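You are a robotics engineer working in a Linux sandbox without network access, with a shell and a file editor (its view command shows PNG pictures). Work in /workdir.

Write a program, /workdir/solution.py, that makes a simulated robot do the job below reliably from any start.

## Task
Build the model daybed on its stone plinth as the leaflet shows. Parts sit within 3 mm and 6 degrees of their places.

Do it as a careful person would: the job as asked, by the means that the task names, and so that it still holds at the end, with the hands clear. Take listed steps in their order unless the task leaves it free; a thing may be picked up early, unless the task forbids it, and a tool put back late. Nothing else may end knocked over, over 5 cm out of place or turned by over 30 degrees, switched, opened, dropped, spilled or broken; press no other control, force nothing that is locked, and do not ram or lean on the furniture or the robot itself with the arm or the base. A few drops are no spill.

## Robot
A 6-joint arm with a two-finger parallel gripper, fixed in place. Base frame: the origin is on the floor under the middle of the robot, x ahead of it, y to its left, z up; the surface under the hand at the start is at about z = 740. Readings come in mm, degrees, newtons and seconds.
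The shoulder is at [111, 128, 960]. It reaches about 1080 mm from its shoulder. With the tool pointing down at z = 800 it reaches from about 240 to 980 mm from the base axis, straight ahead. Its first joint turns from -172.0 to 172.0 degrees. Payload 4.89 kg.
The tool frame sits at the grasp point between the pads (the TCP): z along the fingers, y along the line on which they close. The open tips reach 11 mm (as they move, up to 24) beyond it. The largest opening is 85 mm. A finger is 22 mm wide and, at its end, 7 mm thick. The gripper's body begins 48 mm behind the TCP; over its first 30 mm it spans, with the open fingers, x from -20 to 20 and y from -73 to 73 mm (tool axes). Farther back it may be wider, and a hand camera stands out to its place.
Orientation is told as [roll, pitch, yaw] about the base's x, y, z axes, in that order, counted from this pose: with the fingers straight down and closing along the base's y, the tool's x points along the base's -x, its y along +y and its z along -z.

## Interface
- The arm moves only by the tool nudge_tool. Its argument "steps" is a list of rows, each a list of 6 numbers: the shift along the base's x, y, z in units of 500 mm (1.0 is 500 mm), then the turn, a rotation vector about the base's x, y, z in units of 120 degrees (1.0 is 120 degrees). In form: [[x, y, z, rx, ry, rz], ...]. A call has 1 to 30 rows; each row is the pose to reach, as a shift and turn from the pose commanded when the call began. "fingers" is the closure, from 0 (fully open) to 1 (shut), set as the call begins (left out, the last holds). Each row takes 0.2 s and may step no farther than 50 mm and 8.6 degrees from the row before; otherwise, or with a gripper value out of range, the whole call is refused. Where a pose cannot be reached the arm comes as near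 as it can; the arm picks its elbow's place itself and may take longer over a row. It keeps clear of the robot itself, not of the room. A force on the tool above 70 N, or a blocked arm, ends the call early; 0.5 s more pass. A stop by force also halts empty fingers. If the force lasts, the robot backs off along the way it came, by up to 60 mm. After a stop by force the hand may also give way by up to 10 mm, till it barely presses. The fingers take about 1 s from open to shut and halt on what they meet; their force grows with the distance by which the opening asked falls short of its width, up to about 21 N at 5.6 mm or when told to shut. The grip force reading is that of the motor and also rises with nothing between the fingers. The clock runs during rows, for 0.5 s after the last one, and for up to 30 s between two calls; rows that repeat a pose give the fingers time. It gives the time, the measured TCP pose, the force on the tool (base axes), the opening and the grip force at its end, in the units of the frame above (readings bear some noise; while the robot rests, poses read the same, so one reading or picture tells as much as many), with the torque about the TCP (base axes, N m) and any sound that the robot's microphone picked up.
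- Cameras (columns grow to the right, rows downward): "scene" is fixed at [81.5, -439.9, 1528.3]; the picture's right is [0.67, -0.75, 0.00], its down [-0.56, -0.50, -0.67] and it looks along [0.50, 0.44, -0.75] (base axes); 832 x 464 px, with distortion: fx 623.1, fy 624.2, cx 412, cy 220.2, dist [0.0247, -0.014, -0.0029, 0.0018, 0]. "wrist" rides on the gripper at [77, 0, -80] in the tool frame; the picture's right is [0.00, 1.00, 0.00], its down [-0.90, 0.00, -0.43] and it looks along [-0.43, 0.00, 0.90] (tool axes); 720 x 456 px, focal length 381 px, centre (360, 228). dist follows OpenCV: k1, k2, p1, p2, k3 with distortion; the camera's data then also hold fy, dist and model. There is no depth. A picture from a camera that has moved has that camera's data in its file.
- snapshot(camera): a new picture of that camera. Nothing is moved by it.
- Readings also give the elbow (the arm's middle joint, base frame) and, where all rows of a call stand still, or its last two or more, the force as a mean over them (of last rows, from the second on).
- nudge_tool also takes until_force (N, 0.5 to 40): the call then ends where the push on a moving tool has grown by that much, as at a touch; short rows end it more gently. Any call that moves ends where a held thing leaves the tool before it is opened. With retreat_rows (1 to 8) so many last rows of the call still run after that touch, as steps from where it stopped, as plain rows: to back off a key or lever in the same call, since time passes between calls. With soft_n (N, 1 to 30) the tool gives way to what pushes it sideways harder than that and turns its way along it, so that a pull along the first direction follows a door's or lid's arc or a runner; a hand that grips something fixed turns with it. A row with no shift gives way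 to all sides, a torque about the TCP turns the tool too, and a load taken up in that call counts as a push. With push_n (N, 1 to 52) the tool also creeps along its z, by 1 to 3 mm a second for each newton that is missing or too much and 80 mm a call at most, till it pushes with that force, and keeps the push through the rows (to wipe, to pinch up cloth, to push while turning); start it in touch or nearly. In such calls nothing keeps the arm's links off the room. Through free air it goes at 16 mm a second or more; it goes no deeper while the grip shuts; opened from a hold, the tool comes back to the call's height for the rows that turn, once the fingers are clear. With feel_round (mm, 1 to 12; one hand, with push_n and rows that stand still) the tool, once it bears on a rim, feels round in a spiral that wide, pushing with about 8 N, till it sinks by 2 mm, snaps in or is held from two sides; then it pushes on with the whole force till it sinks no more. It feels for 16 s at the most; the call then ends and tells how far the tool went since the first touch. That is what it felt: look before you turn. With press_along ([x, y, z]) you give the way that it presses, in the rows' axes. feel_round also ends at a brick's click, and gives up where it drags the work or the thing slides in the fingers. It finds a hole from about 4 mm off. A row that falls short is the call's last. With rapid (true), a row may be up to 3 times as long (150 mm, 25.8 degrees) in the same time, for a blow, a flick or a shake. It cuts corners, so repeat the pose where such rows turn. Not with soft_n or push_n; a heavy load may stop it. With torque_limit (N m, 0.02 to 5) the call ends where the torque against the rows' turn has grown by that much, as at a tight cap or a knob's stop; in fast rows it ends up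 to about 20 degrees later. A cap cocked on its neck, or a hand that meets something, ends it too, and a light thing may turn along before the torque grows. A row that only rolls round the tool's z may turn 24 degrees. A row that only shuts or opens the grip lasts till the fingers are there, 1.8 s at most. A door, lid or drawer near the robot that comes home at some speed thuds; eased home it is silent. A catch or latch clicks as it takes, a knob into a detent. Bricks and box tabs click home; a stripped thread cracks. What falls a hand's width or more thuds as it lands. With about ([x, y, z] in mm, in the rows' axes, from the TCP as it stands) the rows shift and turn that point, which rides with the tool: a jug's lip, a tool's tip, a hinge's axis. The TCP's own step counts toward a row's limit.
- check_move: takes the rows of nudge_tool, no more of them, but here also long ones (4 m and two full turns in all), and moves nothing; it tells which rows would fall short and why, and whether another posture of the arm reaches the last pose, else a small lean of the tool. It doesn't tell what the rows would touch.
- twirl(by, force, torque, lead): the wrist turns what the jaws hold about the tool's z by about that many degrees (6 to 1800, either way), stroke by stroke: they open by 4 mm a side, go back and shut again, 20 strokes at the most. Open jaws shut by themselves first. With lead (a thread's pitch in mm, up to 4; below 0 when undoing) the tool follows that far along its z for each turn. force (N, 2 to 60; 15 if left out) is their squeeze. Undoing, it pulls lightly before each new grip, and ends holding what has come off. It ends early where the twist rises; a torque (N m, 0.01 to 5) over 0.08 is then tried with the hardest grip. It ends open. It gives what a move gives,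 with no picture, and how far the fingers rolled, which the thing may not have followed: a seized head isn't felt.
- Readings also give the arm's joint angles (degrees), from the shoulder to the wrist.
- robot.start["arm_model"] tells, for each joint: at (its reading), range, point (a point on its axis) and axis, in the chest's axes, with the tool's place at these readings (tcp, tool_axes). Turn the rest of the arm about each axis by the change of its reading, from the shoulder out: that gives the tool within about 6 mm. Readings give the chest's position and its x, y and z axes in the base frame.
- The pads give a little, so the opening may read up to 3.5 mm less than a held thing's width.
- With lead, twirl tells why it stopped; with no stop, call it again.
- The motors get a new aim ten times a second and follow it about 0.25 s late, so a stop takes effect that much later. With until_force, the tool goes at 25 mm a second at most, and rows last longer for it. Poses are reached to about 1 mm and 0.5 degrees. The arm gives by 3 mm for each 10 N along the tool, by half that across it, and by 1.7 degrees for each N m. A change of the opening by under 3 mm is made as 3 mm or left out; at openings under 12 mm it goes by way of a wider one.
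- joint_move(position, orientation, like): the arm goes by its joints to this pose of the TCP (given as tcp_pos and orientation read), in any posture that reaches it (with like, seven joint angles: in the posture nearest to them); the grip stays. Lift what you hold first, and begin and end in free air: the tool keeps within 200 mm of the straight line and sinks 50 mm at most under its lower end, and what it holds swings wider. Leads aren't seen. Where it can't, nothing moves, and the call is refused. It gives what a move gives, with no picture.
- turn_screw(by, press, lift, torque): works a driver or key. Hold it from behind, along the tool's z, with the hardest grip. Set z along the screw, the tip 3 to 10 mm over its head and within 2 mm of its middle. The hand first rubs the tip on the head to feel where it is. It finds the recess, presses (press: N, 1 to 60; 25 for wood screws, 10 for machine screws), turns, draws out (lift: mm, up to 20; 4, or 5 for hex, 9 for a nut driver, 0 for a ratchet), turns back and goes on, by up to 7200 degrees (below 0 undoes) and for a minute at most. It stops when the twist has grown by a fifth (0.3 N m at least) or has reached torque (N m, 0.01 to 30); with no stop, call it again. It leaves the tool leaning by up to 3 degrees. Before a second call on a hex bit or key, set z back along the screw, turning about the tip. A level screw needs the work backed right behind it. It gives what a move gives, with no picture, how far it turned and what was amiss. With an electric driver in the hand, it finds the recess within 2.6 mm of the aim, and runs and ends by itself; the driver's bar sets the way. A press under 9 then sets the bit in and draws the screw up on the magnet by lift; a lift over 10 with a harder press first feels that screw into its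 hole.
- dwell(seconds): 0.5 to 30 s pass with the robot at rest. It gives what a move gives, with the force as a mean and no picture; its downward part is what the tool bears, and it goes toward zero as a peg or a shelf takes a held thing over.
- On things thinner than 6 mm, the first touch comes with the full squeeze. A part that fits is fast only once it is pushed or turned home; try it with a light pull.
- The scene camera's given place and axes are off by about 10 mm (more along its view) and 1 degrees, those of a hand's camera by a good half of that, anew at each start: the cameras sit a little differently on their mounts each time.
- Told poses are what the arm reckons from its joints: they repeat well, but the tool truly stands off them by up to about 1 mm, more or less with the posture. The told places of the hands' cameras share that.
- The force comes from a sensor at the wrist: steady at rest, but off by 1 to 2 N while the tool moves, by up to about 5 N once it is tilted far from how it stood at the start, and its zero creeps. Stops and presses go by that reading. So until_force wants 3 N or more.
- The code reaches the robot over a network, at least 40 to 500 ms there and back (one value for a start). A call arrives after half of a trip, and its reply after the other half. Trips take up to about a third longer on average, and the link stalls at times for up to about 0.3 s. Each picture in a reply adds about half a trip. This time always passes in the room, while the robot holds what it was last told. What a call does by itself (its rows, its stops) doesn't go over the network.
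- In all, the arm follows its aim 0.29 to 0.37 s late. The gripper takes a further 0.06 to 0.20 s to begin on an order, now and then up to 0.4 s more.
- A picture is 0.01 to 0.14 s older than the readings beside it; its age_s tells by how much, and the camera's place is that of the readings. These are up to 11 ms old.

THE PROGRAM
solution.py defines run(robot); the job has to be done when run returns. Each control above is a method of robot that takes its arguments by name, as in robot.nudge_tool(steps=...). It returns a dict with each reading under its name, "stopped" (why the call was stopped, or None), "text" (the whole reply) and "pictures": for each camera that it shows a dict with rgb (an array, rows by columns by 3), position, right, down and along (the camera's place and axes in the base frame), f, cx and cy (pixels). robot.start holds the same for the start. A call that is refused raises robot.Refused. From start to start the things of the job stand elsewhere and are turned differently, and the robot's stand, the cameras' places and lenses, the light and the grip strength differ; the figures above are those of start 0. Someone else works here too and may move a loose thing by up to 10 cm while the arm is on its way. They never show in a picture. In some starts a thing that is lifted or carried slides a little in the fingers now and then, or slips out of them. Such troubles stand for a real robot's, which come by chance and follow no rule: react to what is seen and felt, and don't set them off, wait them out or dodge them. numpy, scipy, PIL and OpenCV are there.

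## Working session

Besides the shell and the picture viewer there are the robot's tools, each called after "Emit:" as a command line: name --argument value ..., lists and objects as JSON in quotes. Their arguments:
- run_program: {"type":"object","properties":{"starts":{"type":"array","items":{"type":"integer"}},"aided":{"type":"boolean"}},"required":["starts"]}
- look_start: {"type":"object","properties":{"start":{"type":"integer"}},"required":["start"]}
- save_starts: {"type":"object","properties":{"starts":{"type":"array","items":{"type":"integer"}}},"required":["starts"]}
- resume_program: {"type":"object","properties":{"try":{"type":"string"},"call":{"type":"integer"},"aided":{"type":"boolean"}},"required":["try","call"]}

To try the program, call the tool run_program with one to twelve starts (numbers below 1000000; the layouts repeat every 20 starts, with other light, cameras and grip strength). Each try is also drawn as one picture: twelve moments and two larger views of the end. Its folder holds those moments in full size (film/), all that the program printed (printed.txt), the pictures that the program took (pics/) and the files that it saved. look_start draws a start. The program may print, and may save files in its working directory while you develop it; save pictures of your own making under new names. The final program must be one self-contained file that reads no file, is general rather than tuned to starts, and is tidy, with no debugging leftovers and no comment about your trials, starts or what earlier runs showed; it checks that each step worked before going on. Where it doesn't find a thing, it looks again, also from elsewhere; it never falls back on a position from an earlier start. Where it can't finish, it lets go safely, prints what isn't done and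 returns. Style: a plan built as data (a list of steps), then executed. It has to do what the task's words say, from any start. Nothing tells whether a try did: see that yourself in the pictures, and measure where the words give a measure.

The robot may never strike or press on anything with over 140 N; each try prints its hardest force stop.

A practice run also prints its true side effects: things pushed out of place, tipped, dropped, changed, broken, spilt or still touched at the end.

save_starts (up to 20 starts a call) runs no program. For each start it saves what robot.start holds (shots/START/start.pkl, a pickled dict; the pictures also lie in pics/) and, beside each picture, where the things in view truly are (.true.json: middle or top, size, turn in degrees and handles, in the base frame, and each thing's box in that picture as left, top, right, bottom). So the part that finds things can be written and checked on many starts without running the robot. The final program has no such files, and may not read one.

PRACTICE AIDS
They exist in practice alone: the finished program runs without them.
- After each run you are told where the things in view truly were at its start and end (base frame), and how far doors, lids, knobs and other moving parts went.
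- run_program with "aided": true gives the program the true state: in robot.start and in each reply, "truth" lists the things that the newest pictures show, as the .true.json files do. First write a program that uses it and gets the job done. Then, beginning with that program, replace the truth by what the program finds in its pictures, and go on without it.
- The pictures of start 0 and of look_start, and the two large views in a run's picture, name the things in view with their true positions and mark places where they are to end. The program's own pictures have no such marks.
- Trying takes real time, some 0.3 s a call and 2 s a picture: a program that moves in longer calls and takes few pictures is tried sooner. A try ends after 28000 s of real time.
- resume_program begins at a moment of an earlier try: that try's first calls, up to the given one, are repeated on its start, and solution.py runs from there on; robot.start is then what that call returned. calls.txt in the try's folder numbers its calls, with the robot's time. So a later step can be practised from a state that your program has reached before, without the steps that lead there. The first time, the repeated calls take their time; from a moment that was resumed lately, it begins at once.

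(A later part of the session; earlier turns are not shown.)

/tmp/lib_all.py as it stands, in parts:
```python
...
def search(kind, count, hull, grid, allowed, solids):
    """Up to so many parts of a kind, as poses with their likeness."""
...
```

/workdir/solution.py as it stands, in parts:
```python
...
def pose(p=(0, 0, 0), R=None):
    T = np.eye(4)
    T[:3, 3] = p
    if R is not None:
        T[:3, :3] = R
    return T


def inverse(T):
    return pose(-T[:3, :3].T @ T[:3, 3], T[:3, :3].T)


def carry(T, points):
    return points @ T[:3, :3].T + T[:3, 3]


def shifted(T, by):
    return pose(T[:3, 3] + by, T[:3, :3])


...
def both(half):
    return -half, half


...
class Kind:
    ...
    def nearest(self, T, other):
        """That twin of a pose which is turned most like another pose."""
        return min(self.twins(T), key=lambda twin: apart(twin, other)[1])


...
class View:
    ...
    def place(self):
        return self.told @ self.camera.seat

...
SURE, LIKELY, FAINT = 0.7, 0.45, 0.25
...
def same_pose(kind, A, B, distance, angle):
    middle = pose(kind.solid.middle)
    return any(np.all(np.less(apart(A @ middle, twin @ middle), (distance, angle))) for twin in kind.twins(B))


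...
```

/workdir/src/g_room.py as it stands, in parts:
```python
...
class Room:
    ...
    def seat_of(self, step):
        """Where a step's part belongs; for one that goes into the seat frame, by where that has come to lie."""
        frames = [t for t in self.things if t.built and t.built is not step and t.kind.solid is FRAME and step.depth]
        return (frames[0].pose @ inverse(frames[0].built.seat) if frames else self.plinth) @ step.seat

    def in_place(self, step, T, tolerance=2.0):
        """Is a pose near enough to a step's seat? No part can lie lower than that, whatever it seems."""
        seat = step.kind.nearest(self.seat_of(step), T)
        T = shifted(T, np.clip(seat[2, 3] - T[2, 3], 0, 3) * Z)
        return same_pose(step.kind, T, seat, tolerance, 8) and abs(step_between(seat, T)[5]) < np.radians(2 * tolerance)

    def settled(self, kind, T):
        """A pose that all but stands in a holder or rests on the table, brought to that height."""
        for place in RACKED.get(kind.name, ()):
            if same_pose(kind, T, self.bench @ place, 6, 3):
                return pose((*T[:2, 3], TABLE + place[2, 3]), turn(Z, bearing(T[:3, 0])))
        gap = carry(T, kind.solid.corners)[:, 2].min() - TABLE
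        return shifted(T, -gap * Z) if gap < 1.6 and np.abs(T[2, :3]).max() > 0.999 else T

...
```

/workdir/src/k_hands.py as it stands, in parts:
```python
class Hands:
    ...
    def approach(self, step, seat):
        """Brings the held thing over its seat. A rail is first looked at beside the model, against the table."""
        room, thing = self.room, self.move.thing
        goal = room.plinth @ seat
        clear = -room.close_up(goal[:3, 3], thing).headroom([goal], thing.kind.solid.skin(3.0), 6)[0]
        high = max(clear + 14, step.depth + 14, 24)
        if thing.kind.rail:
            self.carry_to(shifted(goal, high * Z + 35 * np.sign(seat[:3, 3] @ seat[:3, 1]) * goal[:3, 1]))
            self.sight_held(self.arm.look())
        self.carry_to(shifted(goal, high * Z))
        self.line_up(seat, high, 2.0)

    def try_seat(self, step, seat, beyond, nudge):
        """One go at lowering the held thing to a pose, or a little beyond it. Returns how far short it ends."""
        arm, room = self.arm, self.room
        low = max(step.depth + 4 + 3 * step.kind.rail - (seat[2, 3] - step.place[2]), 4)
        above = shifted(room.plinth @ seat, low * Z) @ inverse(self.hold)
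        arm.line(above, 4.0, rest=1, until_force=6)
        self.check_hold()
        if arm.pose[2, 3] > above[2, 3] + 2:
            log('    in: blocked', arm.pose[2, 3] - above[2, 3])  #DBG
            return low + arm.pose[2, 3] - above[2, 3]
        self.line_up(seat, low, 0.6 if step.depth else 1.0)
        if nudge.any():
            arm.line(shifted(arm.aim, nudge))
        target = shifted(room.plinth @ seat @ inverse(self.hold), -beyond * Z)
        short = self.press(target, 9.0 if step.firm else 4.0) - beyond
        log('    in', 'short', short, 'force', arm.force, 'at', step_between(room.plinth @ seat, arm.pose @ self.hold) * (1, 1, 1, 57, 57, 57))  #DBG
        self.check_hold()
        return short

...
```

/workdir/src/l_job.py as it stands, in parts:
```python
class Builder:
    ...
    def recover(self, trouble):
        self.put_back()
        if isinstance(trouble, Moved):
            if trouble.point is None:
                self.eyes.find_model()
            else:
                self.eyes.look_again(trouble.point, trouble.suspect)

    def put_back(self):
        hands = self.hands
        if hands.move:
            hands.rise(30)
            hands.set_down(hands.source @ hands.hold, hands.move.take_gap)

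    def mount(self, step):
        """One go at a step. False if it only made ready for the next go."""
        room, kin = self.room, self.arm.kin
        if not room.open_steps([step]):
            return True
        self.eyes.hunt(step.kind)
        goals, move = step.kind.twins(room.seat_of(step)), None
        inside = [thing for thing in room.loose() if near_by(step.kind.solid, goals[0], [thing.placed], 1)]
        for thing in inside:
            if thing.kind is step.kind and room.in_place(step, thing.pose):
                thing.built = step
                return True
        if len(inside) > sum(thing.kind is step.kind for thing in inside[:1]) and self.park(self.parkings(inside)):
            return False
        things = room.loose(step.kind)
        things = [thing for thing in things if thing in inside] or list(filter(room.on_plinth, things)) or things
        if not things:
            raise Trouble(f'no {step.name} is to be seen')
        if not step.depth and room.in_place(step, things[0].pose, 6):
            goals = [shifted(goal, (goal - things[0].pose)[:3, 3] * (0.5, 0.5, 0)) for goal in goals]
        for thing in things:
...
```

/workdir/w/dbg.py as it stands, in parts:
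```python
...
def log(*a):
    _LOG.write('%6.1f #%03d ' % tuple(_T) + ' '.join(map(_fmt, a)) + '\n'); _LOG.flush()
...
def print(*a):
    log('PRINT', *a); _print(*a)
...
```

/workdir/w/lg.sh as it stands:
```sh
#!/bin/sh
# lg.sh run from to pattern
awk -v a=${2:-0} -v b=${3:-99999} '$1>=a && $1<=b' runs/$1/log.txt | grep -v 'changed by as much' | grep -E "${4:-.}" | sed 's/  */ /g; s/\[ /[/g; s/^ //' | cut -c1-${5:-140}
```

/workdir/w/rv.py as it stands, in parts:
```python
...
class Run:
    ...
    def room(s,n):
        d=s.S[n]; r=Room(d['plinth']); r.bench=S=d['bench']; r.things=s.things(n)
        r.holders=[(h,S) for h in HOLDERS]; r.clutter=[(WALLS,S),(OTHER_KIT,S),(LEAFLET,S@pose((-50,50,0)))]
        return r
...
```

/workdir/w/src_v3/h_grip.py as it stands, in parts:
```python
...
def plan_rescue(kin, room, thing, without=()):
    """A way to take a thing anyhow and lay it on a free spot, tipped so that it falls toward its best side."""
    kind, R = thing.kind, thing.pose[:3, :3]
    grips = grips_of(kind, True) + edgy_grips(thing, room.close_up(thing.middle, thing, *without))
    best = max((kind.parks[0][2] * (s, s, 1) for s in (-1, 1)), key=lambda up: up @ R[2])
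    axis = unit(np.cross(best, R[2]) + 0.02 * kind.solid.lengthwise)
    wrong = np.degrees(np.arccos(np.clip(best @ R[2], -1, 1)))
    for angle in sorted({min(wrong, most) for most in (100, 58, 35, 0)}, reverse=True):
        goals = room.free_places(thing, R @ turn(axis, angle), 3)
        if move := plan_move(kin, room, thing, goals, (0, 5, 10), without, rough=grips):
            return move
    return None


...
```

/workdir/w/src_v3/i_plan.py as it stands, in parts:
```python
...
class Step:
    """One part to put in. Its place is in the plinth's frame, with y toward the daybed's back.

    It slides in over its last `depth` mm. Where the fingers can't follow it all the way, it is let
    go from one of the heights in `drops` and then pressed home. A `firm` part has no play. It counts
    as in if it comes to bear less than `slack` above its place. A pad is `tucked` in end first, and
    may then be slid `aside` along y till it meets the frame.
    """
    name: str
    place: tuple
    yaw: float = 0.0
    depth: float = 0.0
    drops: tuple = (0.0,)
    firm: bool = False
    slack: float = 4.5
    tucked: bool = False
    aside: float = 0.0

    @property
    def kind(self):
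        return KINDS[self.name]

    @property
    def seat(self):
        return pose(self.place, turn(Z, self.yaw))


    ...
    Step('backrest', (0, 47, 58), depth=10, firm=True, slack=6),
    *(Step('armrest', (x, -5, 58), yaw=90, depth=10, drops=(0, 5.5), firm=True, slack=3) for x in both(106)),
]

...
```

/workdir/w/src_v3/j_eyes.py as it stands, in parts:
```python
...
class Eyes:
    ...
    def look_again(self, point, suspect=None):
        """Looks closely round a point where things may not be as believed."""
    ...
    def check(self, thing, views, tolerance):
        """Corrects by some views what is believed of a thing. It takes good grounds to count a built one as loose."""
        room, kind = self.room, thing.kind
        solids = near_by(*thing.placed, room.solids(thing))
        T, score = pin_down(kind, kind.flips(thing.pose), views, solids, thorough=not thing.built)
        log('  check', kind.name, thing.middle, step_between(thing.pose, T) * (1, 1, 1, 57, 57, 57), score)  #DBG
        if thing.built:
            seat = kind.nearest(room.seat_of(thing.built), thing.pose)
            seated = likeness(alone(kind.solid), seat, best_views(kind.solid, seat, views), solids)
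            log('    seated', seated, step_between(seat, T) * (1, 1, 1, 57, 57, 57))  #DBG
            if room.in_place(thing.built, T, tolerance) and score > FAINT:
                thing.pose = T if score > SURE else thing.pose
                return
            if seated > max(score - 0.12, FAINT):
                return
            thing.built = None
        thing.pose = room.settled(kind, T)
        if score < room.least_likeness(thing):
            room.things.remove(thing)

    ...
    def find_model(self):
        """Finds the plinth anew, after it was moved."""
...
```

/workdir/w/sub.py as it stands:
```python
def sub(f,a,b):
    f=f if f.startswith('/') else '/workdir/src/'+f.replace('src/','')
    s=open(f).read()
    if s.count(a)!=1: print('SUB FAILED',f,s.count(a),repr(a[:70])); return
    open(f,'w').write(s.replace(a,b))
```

View /workdir/w/a.png

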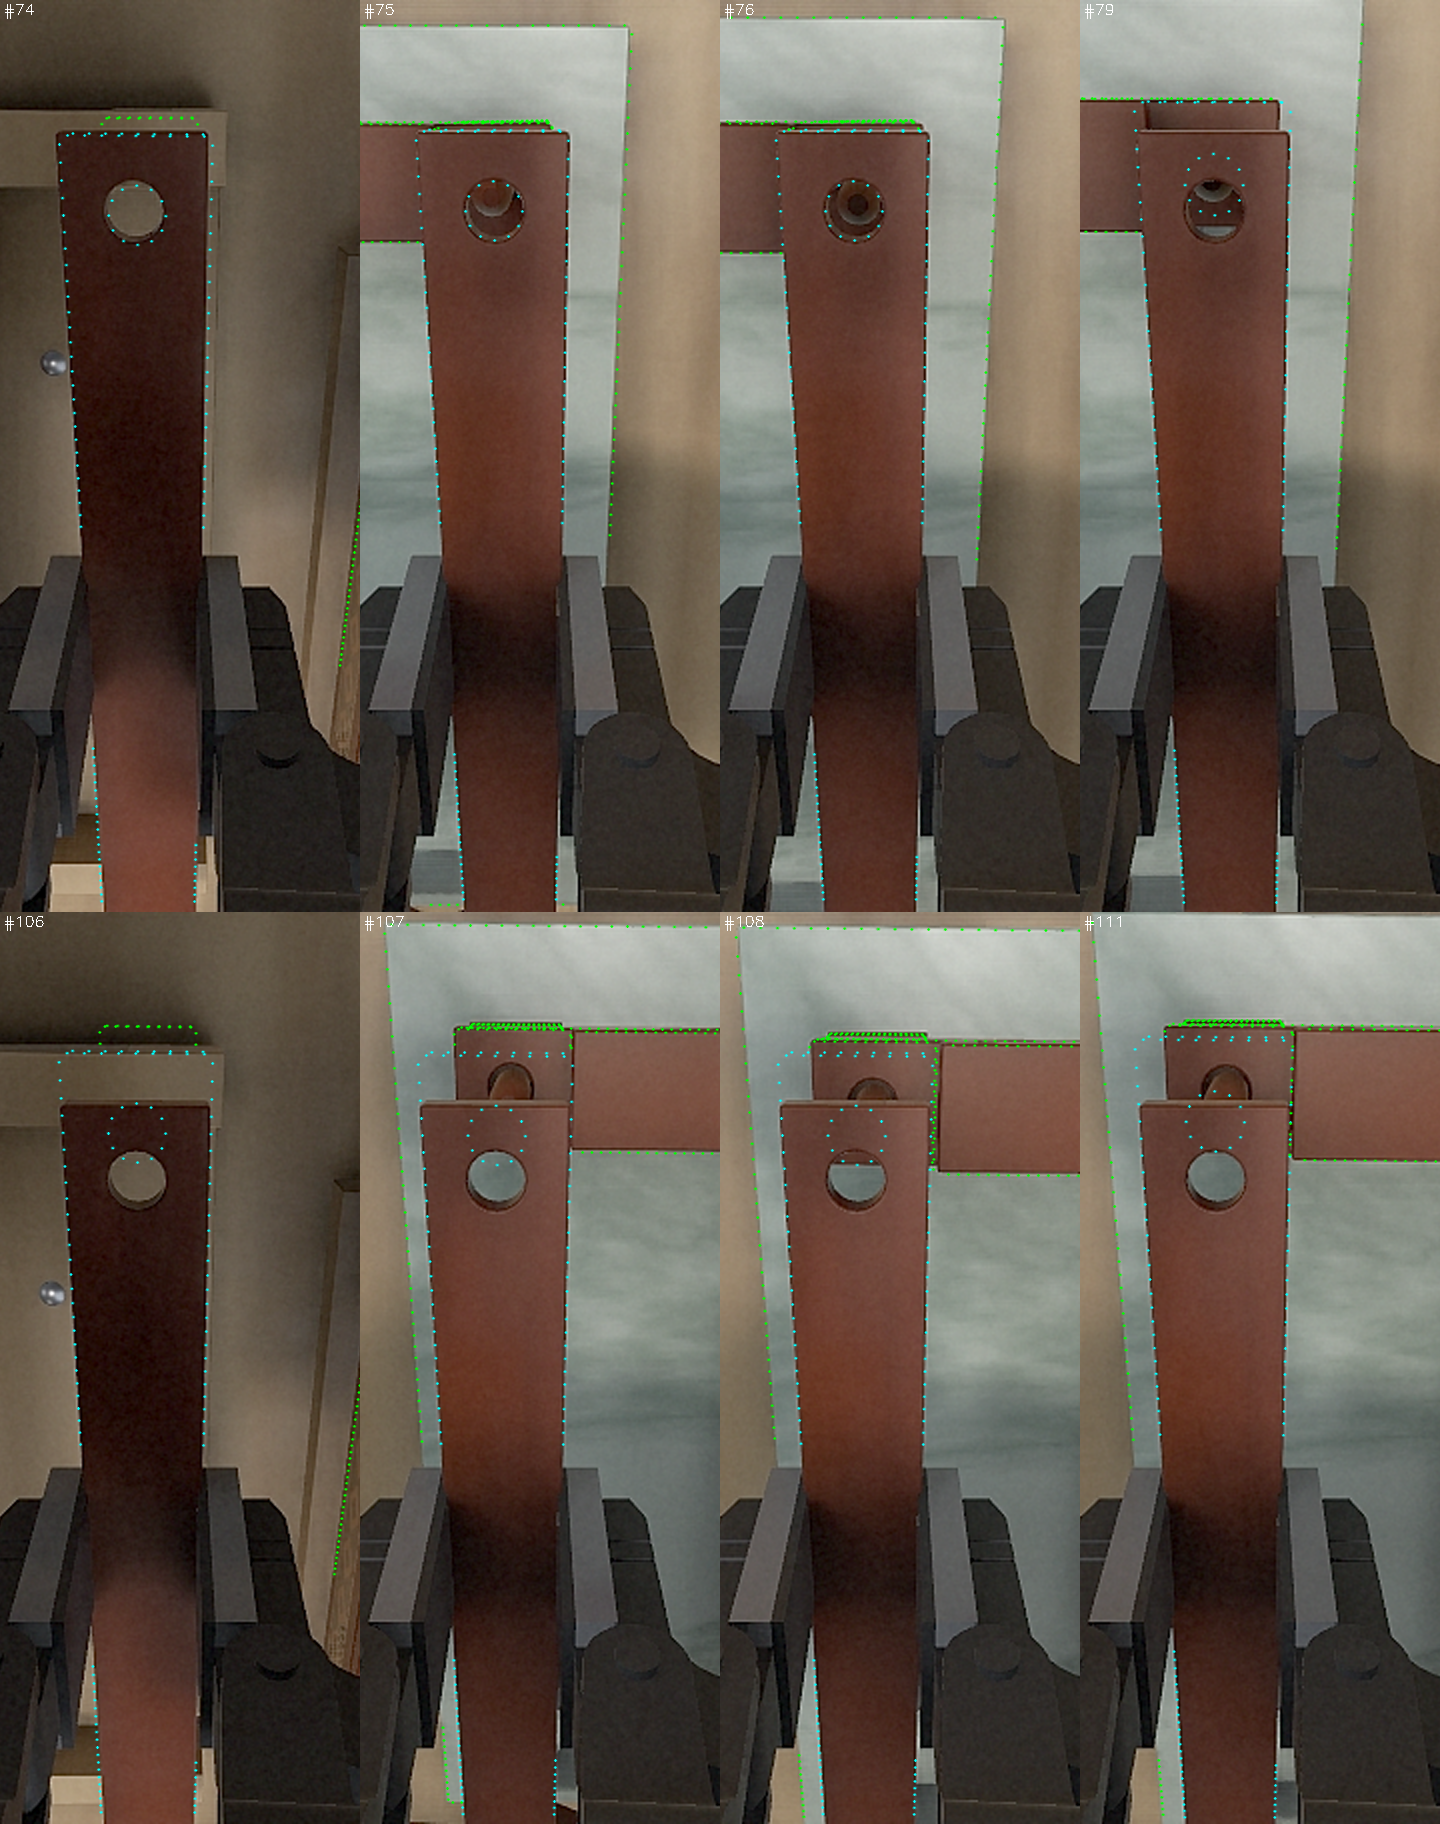

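```bash
cd /workdir && python3 w/rv.py 031_start111 176 177 178 179 180 183 -w 2
```

```text
(no output)
```

View /workdir/w/a.png

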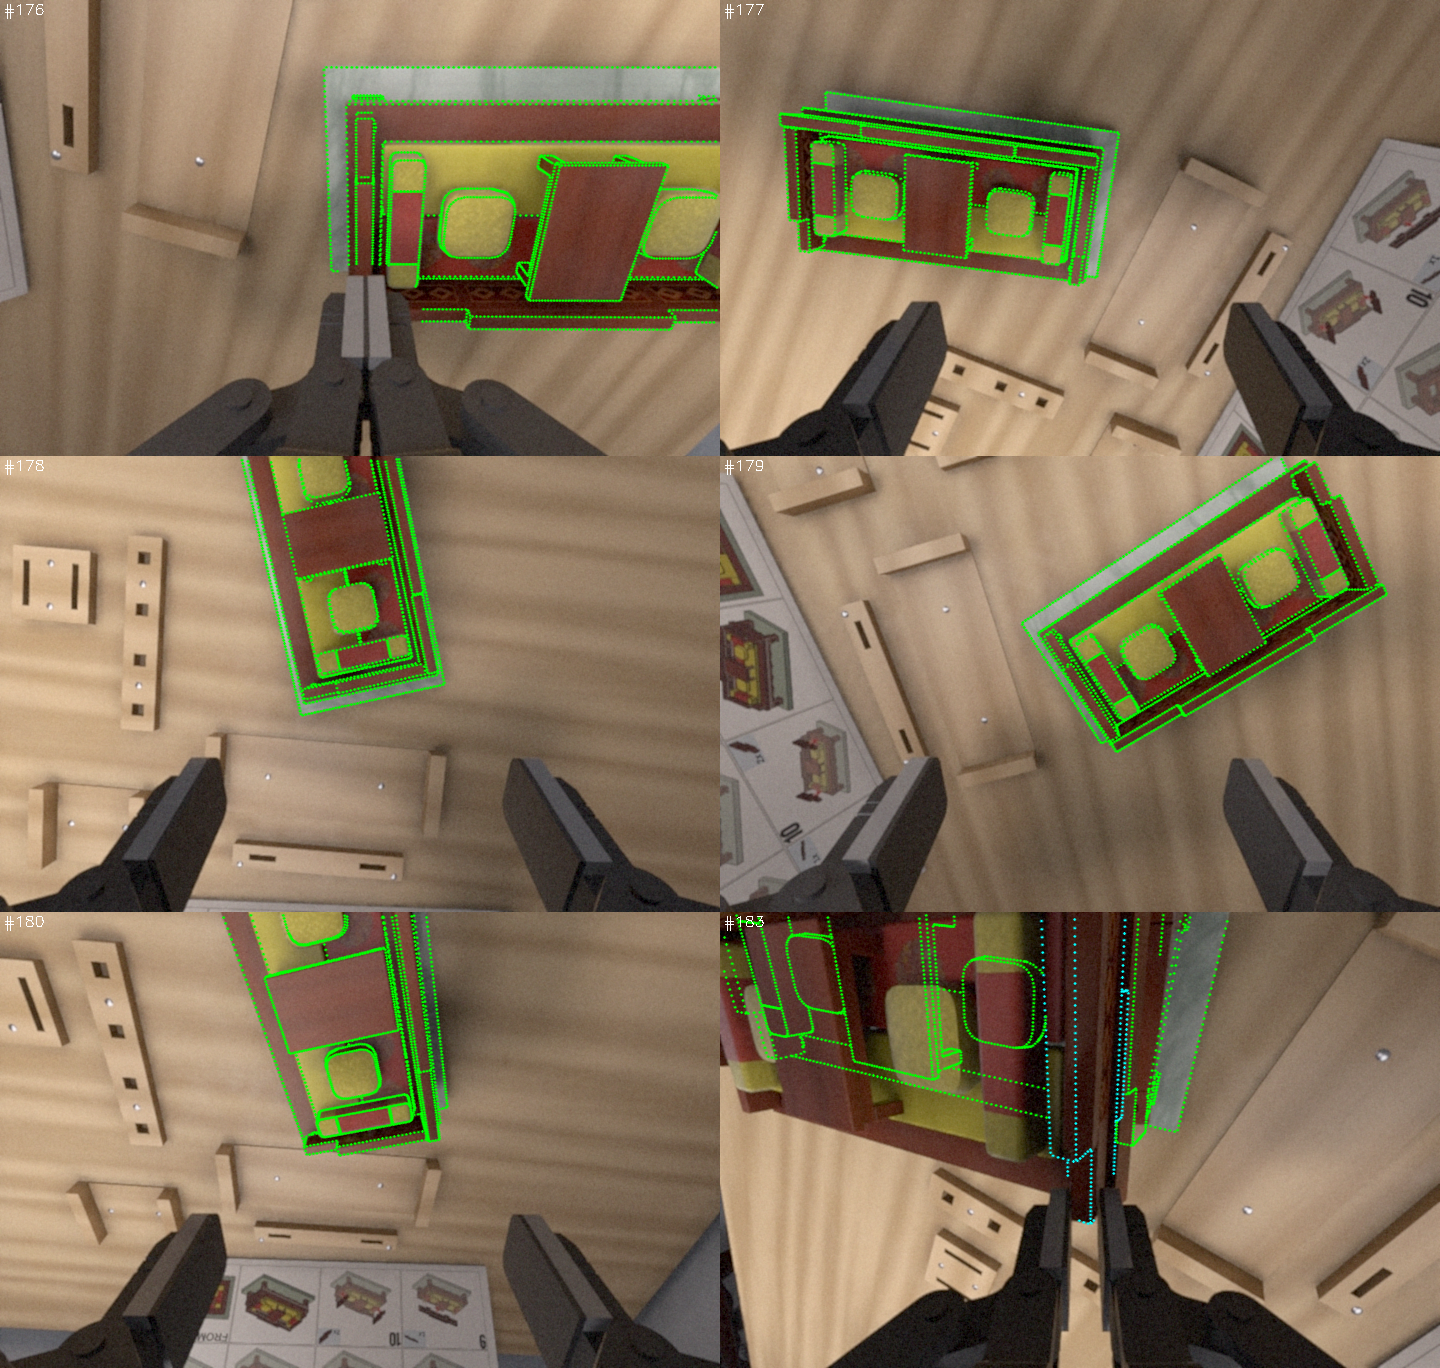

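```bash
cd /workdir && python3 w/rv.py 031_start111 142 149 152 155 157 159 161 173 -c 280 0 450 456 -k 2 -w 8 -p && python3 -c "
import cv2; im=cv2.imread('w/a.png'); cv2.imwrite('w/a.png',cv2.resize(im,None,fx=.7,fy=.7,interpolation=cv2.INTER_AREA))"; cat runs/0[23]*/log.txt | grep -E 'proud|does not go' | cut -c1-100; grep -c 'pressed' runs/03*/log.txt | head -3; cat runs/0[23]*/log.txt | grep pressed | awk '{print $4}' | sort -n | awk '{a[NR]=$1} END{print NR, a[1], a[int(NR*.05)], a[int(NR*.5)], a[int(NR*.95)], a[NR-3], a[NR-2], a[NR-1], a[NR]}'
```

```text
 938.8 #185 PRINT Trying again: the cushion does not go in
1074.5 #216 PRINT Trying again: the cushion does not go in
1213.8 #247 PRINT Trying again: the cushion does not go in
 918.7 #159 PRINT Trying again: the armrest does not go in
1016.4 #174 PRINT Trying again: the armrest does not go in
 456.7 #094 PRINT Trying again: the long apron does not go in
 622.4 #130 PRINT Trying again: the long apron does not go in
 809.6 #161 PRINT Trying again: the armrest does not go in
 745.0 #160 PRINT Trying again: the armrest does not go in
runs/030_start100/log.txt:5
runs/030_start101/log.txt:8
runs/030_start102/log.txt:7
420 -3.67 -1.00 0.08 1.11 1.58 1.65 1.73 1.90
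```

View /workdir/w/a.png

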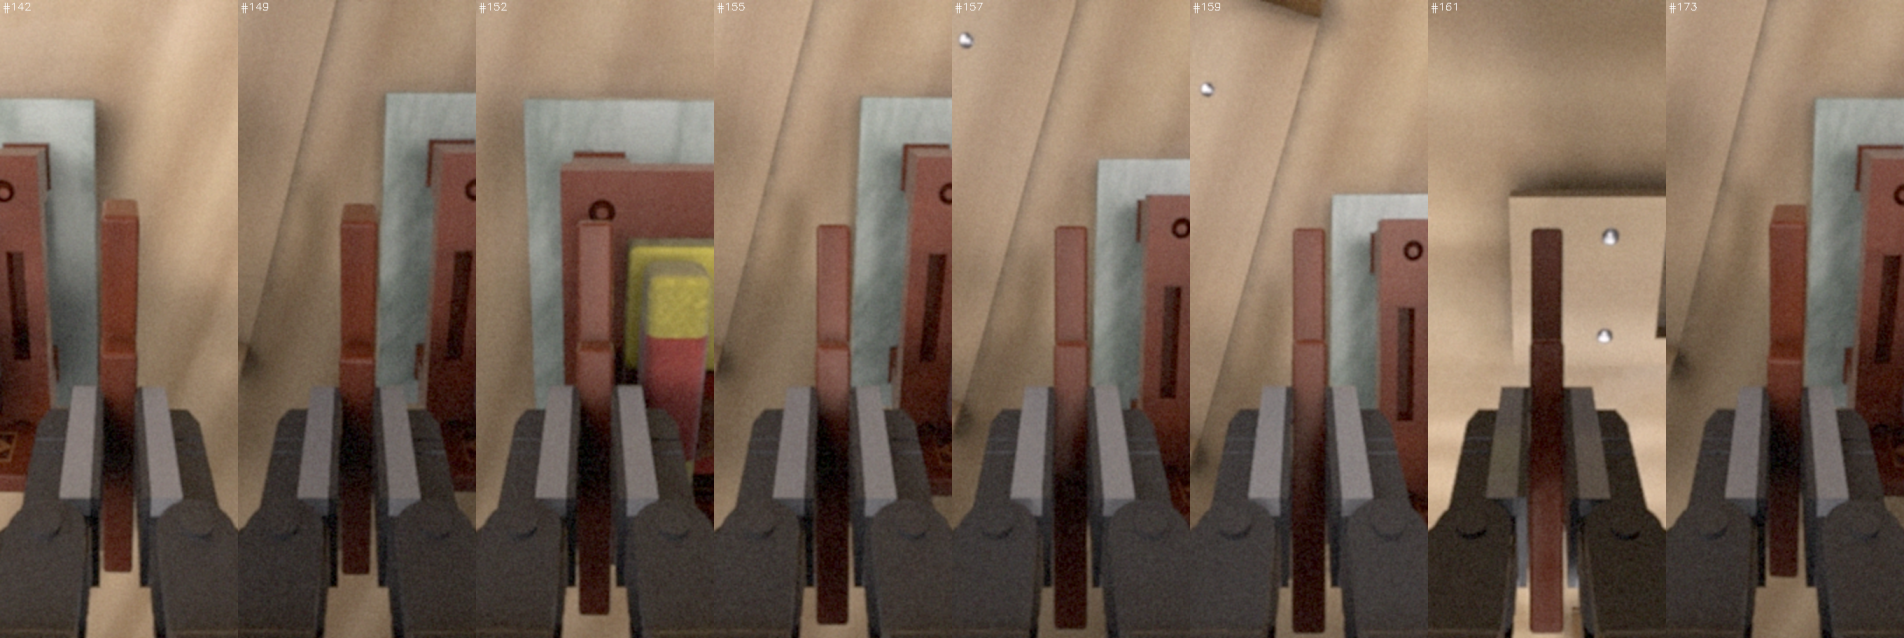

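```bash
cd /workdir && for f in runs/02[4-9]*/log.txt runs/03*/log.txt; do grep -A1 -E 'check (armrest|backrest|leg|short|long|seat)' $f | grep -B1 seated | grep -v '^--' | paste - - | sed 's/  */ /g; s/\[ /[/g' | awk -v r=$(basename $(dirname $f)) '{print r, $0}' | sed -E 's/\[[^]]*\] \[/[/; s/seated ([-0-9.]+).*/seated \1/' | cut -c1-140; done | awk '{print}' | sort -k4,5 | awk '{ $2=""; $3=""; print}' | sed -E 's/ [0-9.]+ #[0-9]+ seated/ seated/' | awk '$NF<0.55' | head -50; python3 - <<'E'
import glob,re,collections,numpy as np
D=collections.defaultdict(list)
for f in glob.glob('/workdir/runs/02[4-9]*/log.txt')+glob.glob('/workdir/runs/03*/log.txt'):
    st=None
    for l in open(f):
        m=re.search(r'STEP ([a-z ]+) \(',l)
        if m: st=m.group(1)
        m=re.search(r'pressed (\S+)',l)
        if m: D[st].append(float(m.group(1)))
for k,v in D.items(): print(k,len(v),np.percentile(v,[0,2,10,50,90,98,100]).round(2))
E
```

```text
024_start6   check armrest [-0.54 0.72 -0.63 1.23 1.21 0.44] 0.49 seated 0.50
024_start8   check armrest [-1.43 -0.42 1.28 -0.5 2.31 -0.14] 0.51 seated 0.50
027_start41   check armrest [-3.7 -7.42 0.67 -6.08 8.42 -0.17] 0.50 seated 0.53
027_start44   check armrest [0.2 0.49 -0.46 0. 0. 0.03] 0.62 seated 0.53
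028_start54   check armrest [0.02 -0.28 -0.36 0. 0. 0.3 ] 0.50 seated 0.49
029_start71   check armrest [-5.07 -5.67 1. -3.26 9.96 -0.01] 0.43 seated 0.44
030_start104   check armrest [0.25 -0.19 0.03 0. 0. 0.06] 0.55 seated 0.53
031_start111   check armrest [5.98 1.88 -1.33 3.3 -7.77 0.35] 0.55 seated 0.40
031_start115   check armrest [-0.17 -0.39 -0.4 -0.01 0.85 0.22] 0.50 seated 0.51
031_start116   check armrest [-1.54 0.6 -0.03 1.31 2.23 -0.04] 0.49 seated 0.52
031_start117   check armrest [0.16 0.5 -0.26 0.46 -0.61 -0.04] 0.51 seated 0.50
024_start8   check backrest [0.34 -0.05 -0.97 0.19 -0.34 -0.31] 0.61 seated 0.50
026_start31   check backrest [-0.34 0.35 0.24 0.71 0.71 0.02] 0.54 seated 0.54
027_start45   check backrest [0.24 0.71 -2.32 0. 0. 0.07] 0.66 seated 0.53
027_start45   check backrest [1.2 0.87 -3.15 -0. 0. -0.12] 0.74 seated 0.51
029_start71   check backrest [0.17 0.1 0.2 0.39 0.16 -0.02] 0.46 seated 0.53
031_start117   check backrest [1.1 -0.5 -1.83 0. 0. -0.35] 0.66 seated 0.54
027_start50   check leg [0.76 -0.21 0.81 0.17 0.24 1.39] 0.04 seated 0.06
leg 67 [-3.67 -3.34 -2.4   0.21  0.91  1.02  1.34]
short apron 24 [-0.74 -0.71 -0.5   0.16  0.68  1.35  1.58]
yellow pad 51 [-2.71 -2.63 -1.08 -0.27  0.36  1.    1.11]
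red pad 50 [-1.   -0.95 -0.62 -0.02  0.99  1.24  1.31]
backrest 52 [-1.39 -0.78 -0.35  0.2   0.94  1.18  1.52]
armrest 99 [-1.21 -0.75 -0.59  0.17  1.13  1.65  1.9 ]
long apron 2 [0.   0.   0.02 0.12 0.22 0.24 0.24]
seat frame 12 [-0.74 -0.71 -0.62 -0.19  0.34  0.83  0.96]
```

```bash
cd /workdir && python3 - <<'E'
import sys; sys.path.insert(0,'w')
from sub import sub
sub('src/g_room.py','''    def settled(self, kind, T):
''','''    def engaged(self, step, T):
        """Must a part that seems to be at this pose be in its seat? Just beside it, a firm one stands higher."""
        seat, middle = self.seat_of(step), step.kind.solid.middle
        return step.firm and same_pose(step.kind, T, seat, 11, 14) and (carry(T, middle) - carry(seat, middle))[2] < 2.5

    def settled(self, kind, T):
''')
sub('src/j_eyes.py','''            if seated > max(score - 0.12, FAINT):
''','''            if seated > max(score - 0.12, FAINT) or (score > FAINT and room.engaged(thing.built, T)):
''')
sub('src/l_job.py','''            if thing.kind is step.kind and room.in_place(step, thing.pose):
                thing.built = step
                return True
''','''            if thing.kind is step.kind and (room.in_place(step, thing.pose) or room.engaged(step, thing.pose)):
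                thing.pose, thing.built = step.kind.nearest(goals[0], thing.pose), step
                return True
''')
sub('src/h_grip.py','''    kind, R = thing.kind, thing.pose[:3, :3]
    grips = grips_of''','''    kind, R = thing.kind, thing.pose[:3, :3]
    if thing.built and thing.built.firm:
        return None
    grips = grips_of''')
sub('src/h_grip.py','''    """A way to take a thing anyhow and lay it on a free spot, tipped so that it falls toward its best side."""
''','''    """A way to take a thing anyhow and lay it on a free spot, tipped so that it falls toward its best side.

    Not for a firmly seated one: pulled askew it would jam, and lift the model.
    """
''')
sub('src/i_plan.py','''    as in if it comes to bear less than `slack` above its place. A pad is `tucked` in end first, and
    may then be slid `aside` along y till it meets the frame.
''','''    as in if it comes to bear less than `slack` above its place. To pass a tall neighbour, it comes
    down by a `detour` along y. A pad is `tucked` in end first, and may then be slid `aside` along y
    till it meets the frame.
''')
sub('src/i_plan.py','''    tucked: bool = False
''','''    detour: float = 0.0
    tucked: bool = False
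''')
sub('src/i_plan.py','''    *(Step('armrest', (x, -5, 58), yaw=90, depth=10, drops=(0, 5.5), firm=True, slack=3) for x in both(106)),
''','''    *(Step('armrest', (x, -5, 58), yaw=90, depth=10, drops=(0, 5.5), firm=True, slack=3, detour=-4)
      for x in both(106)),
''')
sub('src/k_hands.py','''        room, thing = self.room, self.move.thing
        goal = room.plinth @ seat
        clear''','''        room, thing, seat = self.room, self.move.thing, shifted(seat, step.detour * Y)
        goal = room.plinth @ seat
        clear''')
sub('src/k_hands.py','''        above = shifted(room.plinth @ seat, low * Z) @ inverse(self.hold)
''','''        above = room.plinth @ shifted(seat, (0, step.detour, low)) @ inverse(self.hold)
''')
sub('src/l_job.py','''        self.put_back()
        if isinstance(trouble, Moved):
            if trouble.point is None:
                self.eyes.find_model()
            else:
                self.eyes.look_again(trouble.point, trouble.suspect)
''','''        held = self.hands.move
        self.put_back()
        if held:
            self.eyes.look_again(held.thing.middle)
        if isinstance(trouble, Moved):
            if trouble.point is None:
                self.eyes.find_model()
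            else:
                self.eyes.look_again(trouble.point, trouble.suspect)
''')
E
./final.sh && python3 w/lint.py; awk 'length>120 {print FILENAME": "FNR": "length}' solution.py; for s in 110 112 113 114 115 116 117 118 119; do echo == $s; w/lg.sh 031_start$s 0 9999 '!lost|!CR|!sound|PRINT|park|blocked' 130; done
```

```text
== 110
637.7 #127 !lost armrest [636.58 2.28 899.96] goal [625.75 145.23 797.56] gap 0.00
639.5 #127 PRINT Trying again: the armrest is not in the fingers
688.5 #138 park armrest from [634. -26. 744.] cost 3.1 w67 tip[14, 2, 40] tilt 0/30 gaps 85/79 drop 0
== 112
247.7 #040 !lost leg [621.93 60.29 805.26] goal [598.18 77.05 747.19] gap 0.00
249.7 #040 PRINT Trying again: the leg is not in the fingers
309.4 #050 park leg from [665. 25. 749.] cost 1.6 w18 tip[-8, 0, 33] tilt 0/0 gaps 36/30 drop 0
322.7 #051 !lost leg [664.86 29.94 749.13] goal [453.91 229.78 749. ] gap 0.00
327.4 #051 PRINT Trying again: the leg is not in the fingers
344.7 #055 park leg from [666. 27. 749.] cost 2.0 w18 tip[-8, 0, 33] tilt 0/0 gaps 36/30 drop 0
362.4 #056 !lost leg [665.98 27.33 749.11] goal [434.09 349.78 749. ] gap 0.00
366.4 #056 PRINT Trying again: the leg is not in the fingers
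382.2 #060 park leg from [665. 35. 749.] cost 6.0 w52 tip[-3, -2, 35] tilt 22/50 gaps 70/64 drop 0
432.9 #067 park leg from [413. 322. 749.] cost 5.3 w18 tip[0, 0, 19] tilt 40/50 gaps 36/30 drop 0
792.5 #124 !lost red pad [437.18 469.18 806.44] goal [664.2 179.32 804.75] gap 14.80
794.4 #124 PRINT Trying again: the red pad is not in the fingers
824.6 #129 !lost red pad [430.7 473.07 746.33] goal [664.2 179.32 804.75] gap 0.00
829.0 #129 PRINT Trying again: the red pad is not in the fingers
== 113
214.6 #045 park leg from [467. -715. 749.] cost 0.2 w18 tip[4, 0, 19] tilt 0/0 gaps 36/30 drop 0
255.1 #052 park leg from [614. -61. 749.] cost 5.3 w18 tip[0, 0, 24] tilt 40/50 gaps 36/30 drop 0
341.2 #066 !lost short apron [346.81 -734.92 750.87] goal [336.26 -381.81 774.26] gap 0.00
344.8 #066 PRINT Trying again: the short apron is not in the fingers
600.4 #115 !lost red pad [634.25 -328.03 845.7 ] goal [442.19 -367.73 803.67] gap 0.00
602.3 #115 PRINT Trying again: the red pad is not in the fingers
679.1 #130 park bolster from [537. -887. 747.] cost 6.3 w16 tip[36, 0, 9] tilt 30/30 gaps 23/28 drop 0
814.1 #152 !lost cushion [211.8 -767.31 806.41] goal [491.38 -387.92 816.17] gap 0.40
815.8 #152 PRINT Trying again: the cushion is not in the fingers
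== 114
359.2 #086 !lost seat frame [643.24 258.15 806.6 ] goal [632.99 52.86 795.8 ] gap 0.00
360.9 #086 PRINT Trying again: the seat frame is not in the fingers
== 115
== 116
279.1 #059 park short apron from [940. -98. 751.] cost 2.4 w70 tip[0, -4, 18] tilt 10/10 gaps 85/82 drop 0
== 117
== 118
713.2 #120 park cushion from [405. -899. 747.] cost 2.7 w36 tip[10, 0, 5] tilt 10/10 gaps 54/48 drop 0
== 119
304.1 #066 !lost long apron [794.64 27.32 856.13] goal [582.32 35.44 773.86] gap 0.00
305.7 #066 PRINT Trying again: the long apron is not in the fingers
437.0 #089 !lost yellow pad [797.28 284.03 745.53] goal [609.48 35.34 803.74] gap 0.00
440.5 #089 PRINT Trying again: the yellow pad is not in the fingers
631.0 #126 park cushion from [957. -233. 747.] cost 2.4 w38 tip[-11, 11, 6] tilt 10/10 gaps 56/50 drop 0
801.5 #154 !lost armrest [604.76 -215.02 819.19] goal [623.99 -70.57 797.62] gap 0.00
803.1 #154 PRINT Trying again: the armrest is not in the fingers
833.2 #162 in: blocked 2.01
845.5 #165 in: blocked 10.49
886.8 #174 park backrest from [676. 36. 820.] cost 5.3 w8 tip[45, 0, 29] tilt 0/58 gaps 26/14 drop 0
961.6 #187 park backrest from [454. 310. 745.] cost 2.1 w35 tip[0, 2, 28] tilt 2/30 gaps 53/47 drop 0
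1001.5 #194 park backrest from [820. -263. 754.] cost 6.6 w35 tip[-25, -2, 28] tilt 41/30 gaps 42/47 drop 0
1010.1 #195 !lost backrest [820.1 -261.71 754.64] goal [820.19 -273.94 750.55] gap 0.00
1013.5 #195 PRINT Trying again: the backrest is not in the fingers
```

```bash
cd /workdir && w/lg.sh 031_start119 795 965 '.' 150 | grep -v 'seated\|check bolster\|check cushion\|check low\| model '; echo; w/lg.sh 031_start113 325 362 '.' 150; echo;  w/lg.sh 031_start119 425 460 '.' 150
```

```text
800.1 #154 took short 0.43 error [0.03 -0.36 0.43] gap 8.10 force [-0.14 -0.21 0.46]
801.5 #154 !stopped stopped in row 4: the held thing left the tool; the commanded pose is now the measured one
801.5 #154 !short 1.02 0.39 0.0]
801.5 #154 !lost armrest [604.76 -215.02 819.19] goal [623.99 -70.57 797.62] gap 0.00
803.1 #154 PRINT Trying again: the armrest is not in the fingers
817.0 #158 found armrest [603.61 -216.07 760. ] 0 tilt 0 0.93
817.0 #158 missing []
817.0 #158 STEP armrest (106 -5 58) from [604. -216. 760.] cost 2.5 w8 tip[0, 0, 28] tilt 0/0 gaps 26/20 drop 5.5
820.3 #159 confirm [-0.39 -0.05 -0.05] 0.07 0.95
825.2 #159 took short 0.67 error [-0.52 -0.02 0.57] gap 8.10 force [0.12 -0.3 0.3 ]
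826.8 #160 held [-1.04 0.17 0.45 0.04 0.41 -0.07] 0.82 0.95 0.95
828.7 #161 held [-0. -0. -0.02 0. 0.04 -0. ] 0.90 0.90 0.92
830.3 #162 miss [0.3 0.04 0.25]
833.2 #162 in: blocked 2.01
836.0 #163 miss [0.37 0.15 1.7 ]
838.2 #163 in short 7.24 force [0. -0.4 0.5] at [1.44 -0.26 7.25 -0.08 -0.73 0.1 ]
840.9 #164 held [-0. -0.01 -0.69 0. -18.29 -0.01] 0.52 0.97 0.99
843.1 #165 miss [0.07 0.75 0.2 ]
845.5 #165 in: blocked 10.49
848.8 #166 miss [0.04 0.29 1.25]
851.9 #166 in short 8.95 force [1.3 -0.4 1.9] at [0.39 -1.15 8.97 0.17 0.1 -0.26]
854.5 #167 held [-0.54 -0.04 3.05 0.04 -18.95 -0.28] 0.44 0.99 0.99
856.9 #168 miss [0.49 0.26 0.92]
859.9 #169 miss [0.11 0.19 0.37]
863.0 #169 in short -0.10 force [1.5 -1.5 1.4] at [1.06 0.24 -0.09 0.09 0.05 0.27]
870.6 #169 pressed 0.80 [1.8 -0.8 7.5]
872.1 #170 inspect [-0. 1.42 -0.13 -0.06 -0.1 2.67] 0.38 0.45
886.8 #174 missing []
886.8 #174 STEP bolster (86 0 76) None
886.8 #174 park backrest from [676. 36. 820.] cost 5.3 w8 tip[45, 0, 29] tilt 0/58 gaps 26/14 drop 0
901.0 #175 confirm [-0.09 0.16 -0.04] 0.25 0.49
906.3 #175 took short 0.39 error [-0.62 0.33 -0.01] gap 8.10 force [-0.15 -0.39 0.05]
907.9 #176 held [0. 0.01 2.41 0. 1.31 -0.01] 0.79 0.87 0.86
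912.7 #177 held [0. 0.01 0.66 0. -0.23 -0.01] 0.94 0.95 0.98
916.7 #177 set down [-1.22 -0.96 -1.02] [5.1 -1.3 1.6]
934.1 #181 check backrest [454.21 311.06 752.3 ] [-3.98 -2.32 3.9 -1.36 33.42 2.6 ] 0.95
934.1 #181 missing []
934.1 #181 STEP bolster (86 0 76) from [630. -45. 823.] cost 1.9 w70 tip[0, 0, 3] tilt 0/0 gaps 85/82 drop 0.0
943.5 #182 confirm [-0.08 0.03 0.12] 0.07 0.57
948.5 #182 took short 0.70 error [0.18 0.35 0.8 ] gap 70.00 force [0.09 0. 0.5 ]
951.5 #184 miss [0.48 0.43 0.65]
954.4 #185 miss [0.41 1.44 0.21]
956.5 #186 miss [0.1 0.25 0.78]
958.5 #186 in short -0.34 force [0.4 -0.1 1.3] at [0.77 -0.19 -0.34 -0.2 0.1 -0.27]
961.6 #187 inspect [0.65 1.13 0.25 -0.75 -0.05 0.07] 0.25 0.66
961.6 #187 STEP backrest (0 47 58) None
961.6 #187 park backrest from [454. 310. 745.] cost 2.1 w35 tip[0, 2, 28] tilt 2/30 gaps 53/47 drop 0

325.3 #064 in short 1.41 force [-1.4 0.6 7.2] at [0.12 -0.27 -0.38 -0.23 -0.05 -0.1 ]
329.0 #065 model [-0.04 0.03 -0.1 ] 0.05 0.84
329.0 #065 inspect [0.24 -0.16 -0.32 -0.09 -0.29 -0.55] 0.85 0.87
329.0 #065 STEP short apron (-104.40 0 34) from [347. -735. 751.] cost 0.1 w18 tip[0, 0, 9] tilt 0/0 gaps 36/30 drop 0.0
335.2 #066 confirm [0.14 0.18 -0.13] 0.04 0.94
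341.2 #066 took short 0.73 error [0.72 -0.01 0.64] gap 0.00 force [0.4 -0.53 -0.22]
341.2 #066 !lost short apron [346.81 -734.92 750.87] goal [336.26 -381.81 774.26] gap 0.00
344.8 #066 PRINT Trying again: the short apron is not in the fingers
361.1 #070 check short apron [511.47 -782.86 761.49] [0.29 -0.1 -0.86 -0. 0. 0.1 ] 0.97
361.1 #070 check armrest [310.66 -615.82 760. ] [-0.09 0.4 -1.2 0. -0. 0.06] 0.82
361.1 #070 check armrest [277.85 -648.06 760. ] [-0.1 0.15 -1.34 -0. -0. 0.26] 0.81
361.1 #070 check bolster [184.08 -668.36 747.25] [-0.49 0.19 -1.18 0. -0. -0.19] 0.71
361.1 #070 check bolster [537.43 -886.89 747.25] [-0. -0.31 -0.06 0. -0. -0.09] 0.64
361.1 #070 check cushion [210.97 -767.28 746.65] [-0.11 -0.35 -1.15 -0. 0. -1.26] 0.73
361.1 #070 found short apron [281.26 -758.76 751. ] 39 tilt 0 0.90
361.1 #070 missing []
361.1 #070 STEP short apron (-104.40 0 34) from [281. -759. 751.] cost 0.1 w18 tip[0, 0, 12] tilt 0/0 gaps 36/30 drop 0.0

425.5 #088 model [0.27 -0.14 -0.07] 0.13 0.80
425.5 #088 inspect [0.12 0.07 -0.13 -0.11 0.03 0.02] 0.88 0.89
425.5 #088 STEP yellow pad (0 -19.30 64) from [797. 285. 746.] cost 0.4 w37 tip[30, 0, 6] tilt 0/0 gaps 55/49 drop 0.0
431.6 #089 confirm [0.54 -0.89 -0.47] 0.04 0.81
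437.0 #089 took short -0.94 error [0.65 -0.09 -1.04] gap 0.00 force [0.41 0.41 0.7 ]
437.0 #089 !lost yellow pad [797.28 284.03 745.53] goal [609.48 35.34 803.74] gap 0.00
440.5 #089 PRINT Trying again: the yellow pad is not in the fingers
451.8 #093 found yellow pad [844.51 357.7 746. ] 118 tilt 0 0.75
451.8 #093 missing []
451.8 #093 STEP yellow pad (0 -19.30 64) from [845. 358. 746.] cost 0.4 w37 tip[30, 0, 6] tilt 0/0 gaps 55/49 drop 0.0
459.1 #094 confirm [0.38 -0.26 -0.24] 0.04 0.84
```

```bash
cd /workdir && w/lg.sh 031_start112 240 400 '.' 150 | grep -v 'seated\| model '; python3 w/rv.py 031_start112 48 50 51 56 -c 200 60 560 400 -k 2 -w 4 && python3 -c "
import cv2; im=cv2.imread('w/a.png'); cv2.imwrite('w/a.png',cv2.resize(im,None,fx=.6,fy=.6,interpolation=cv2.INTER_AREA))"
```

```text
242.7 #039 took short 0.13 error [-0.01 0.82 0.03] gap 18.00 force [0.32 0.25 0.89]
244.6 #040 held [0.82 0.01 -1.06 -0.39 -0.33 0.06] 0.61 0.73 0.73
247.7 #040 !stopped stopped in row 6: the held thing left the tool; the commanded pose is now the measured one
247.7 #040 !short 29.12 4.76 , -170.0]
247.7 #040 !travel [23.68 -16.56 3.55 0. -0.01 -0.08] [0.6 0. 0.7] t: 247.7
247.7 #040 !lost leg [621.93 60.29 805.26] goal [598.18 77.05 747.19] gap 0.00
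249.7 #040 PRINT Trying again: the leg is not in the fingers
266.0 #044 check long apron [800.65 182.82 756. ] [0.87 -0.7 0.73 0. -0. -0.07] 1.01
266.0 #044 check long apron [750.52 183.02 756. ] [0.93 -0.59 0.52 0. -0. 0. ] 0.93
266.0 #044 check armrest [604.92 -66.49 760. ] [-0.88 -0.47 0.65 -1.96 1.12 -0.43] 0.80
266.0 #044 check armrest [603.77 -111.75 760. ] [0.42 -1.24 -0.94 0. 0. -0.11] 0.89
266.0 #044 check cushion [769.15 -142.21 746.65] [-0.09 -1.7 -0.23 -0. -0. -0.02] 0.60
266.0 #044 found leg [665.12 24.62 749. ] -89 tilt 90 0.83
266.0 #044 missing []
266.0 #044 STEP leg (104.00 -45.00 6) from [858. 40. 772.] cost 0.1 w18 tip[0, -4, 19] tilt 0/0 gaps 36/30 drop 0.0
275.7 #045 confirm [-0.59 1.58 0. ] 0.38 0.82
284.4 #045 took short 0.28 error [-0.41 -0.2 0.58] gap 18.00 force [0.52 0.31 0.85]
286.4 #046 held [-0. -0.02 0.17 -0. -0.59 0. ] 0.72 0.84 0.84
296.4 #047 held [-0. -0.01 0.2 -0. 0.56 0. ] 0.78 0.83 0.79
296.4 #047 miss [0.82 0.11 0.18]
299.4 #048 held [-0. -0.01 0.09 -0. 0.28 0. ] 0.82 0.81 0.78
299.4 #048 miss [0.73 0.21 0.54]
301.9 #049 held [-0. -0.01 0.09 -0. 0.26 0. ] 0.79 0.79 0.77
301.9 #049 miss [0.17 0.23 0.19]
305.3 #049 in short 0.35 force [0.9 0. 0.9] at [0.06 -0.25 0.36 0.22 -0.1 -0.14]
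309.4 #050 inspect [0.12 0.03 -0.03 -0.04 -0.06 -0.92] 0.96 0.96
309.4 #050 STEP leg (104.00 45.00 6) None
309.4 #050 park leg from [665. 25. 749.] cost 1.6 w18 tip[-8, 0, 33] tilt 0/0 gaps 36/30 drop 0
316.2 #051 confirm [0.59 0.73 0.08] 0.01 0.89
322.7 #051 took short 0.53 error [1.35 -4.29 3.77] gap 0.00 force [-1.03 6.81 5.41]
322.7 #051 !lost leg [664.86 29.94 749.13] goal [453.91 229.78 749. ] gap 0.00
325.4 #051 !short 6.48 0.91 9.2, -20.7]
327.4 #051 !short 6.31 0.95 0.0, -21.4]
327.4 #051 PRINT Trying again: the leg is not in the fingers
344.7 #055 check long apron [801.51 182.11 756. ] [0.15 0.03 0.93 0. -0. -0.08] 0.99
344.7 #055 check long apron [751.45 182.42 756. ] [0.06 0.2 0.96 0. -0. -0.11] 0.86
344.7 #055 check backrest [858.28 181.6 760.99] [-3.33 1.03 5.14 0.59 3.59 0.07] 0.94
344.7 #055 check short apron [865.16 -42.54 762.66] [0.23 -1.02 -0.81 0. -0. -0.68] 1.00
344.7 #055 check armrest [604.04 -66.96 760. ] [0.7 1.16 0.2 -0. -0. 0.65] 0.83
344.7 #055 check armrest [604.19 -112.99 760. ] [0.26 -0.32 0.1 -2.61 -0.08 -0.11] 0.90
344.7 #055 check cushion [769.06 -143.91 746.65] [-0.15 0.76 0.42 -0. -0. -1.23] 0.60
344.7 #055 found leg [665.53 26.89 749.03] -2 tilt 90 0.75
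344.7 #055 missing []
344.7 #055 STEP leg (104.00 45.00 6) None
344.7 #055 park leg from [666. 27. 749.] cost 2.0 w18 tip[-8, 0, 33] tilt 0/0 gaps 36/30 drop 0
355.3 #056 confirm [0.46 0.35 0.07] 0.22 0.91
362.4 #056 !stopped stopped in row 2: the held thing left the tool; the commanded pose is now the measured one
362.4 #056 !short 0.71 0.14 , -150.0]
362.4 #056 took short 0.71 error [-0.21 0.03 1.11] gap 0.00 force [0.13 -0.65 2.57]
362.4 #056 !lost leg [665.98 27.33 749.11] goal [434.09 349.78 749. ] gap 0.00
366.4 #056 PRINT Trying again: the leg is not in the fingers
382.2 #060 check long apron [801.66 182.15 756. ] [-0.09 0.17 0.88 -0. -0. 0.21] 0.95
382.2 #060 check long apron [751.52 182.62 756. ] [0.1 -0.11 0.73 0. -0. 0.12] 0.93
382.2 #060 check backrest [857.39 182.62 764.5 ] [0.06 -0.18 1.26 0.21 -1.99 -0.03] 0.90
382.2 #060 check short apron [865.39 -43.56 761.85] [0.18 0.1 -0.01 -0. -0. -0.13] 0.98
382.2 #060 check armrest [604.74 -65.79 760. ] [0.05 0.11 0.37 -0. -0. 0.12] 0.87
382.2 #060 check armrest [604.45 -113.31 760. ] [-0.04 -2.3 -0.26 -6.23 -0.21 -0.04] 0.81
382.2 #060 check cushion [768.92 -143.15 746.65] [0.5 -0.4 -0.19 -0. -0. 1.92] 0.59
382.2 #060 found leg [664.79 34.83 749. ] -61 tilt 90 0.83
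382.2 #060 missing []
382.2 #060 STEP leg (104.00 45.00 6) None
382.2 #060 park leg from [665. 35. 749.] cost 6.0 w52 tip[-3, -2, 35] tilt 22/50 gaps 70/64 drop 0
391.5 #061 confirm [-0.36 0.18 0.12] 0.18 0.83
398.5 #061 took short 0.49 error [-0.54 0.18 0.81] gap 52.00 force [-0.14 -0.15 2.25]
```

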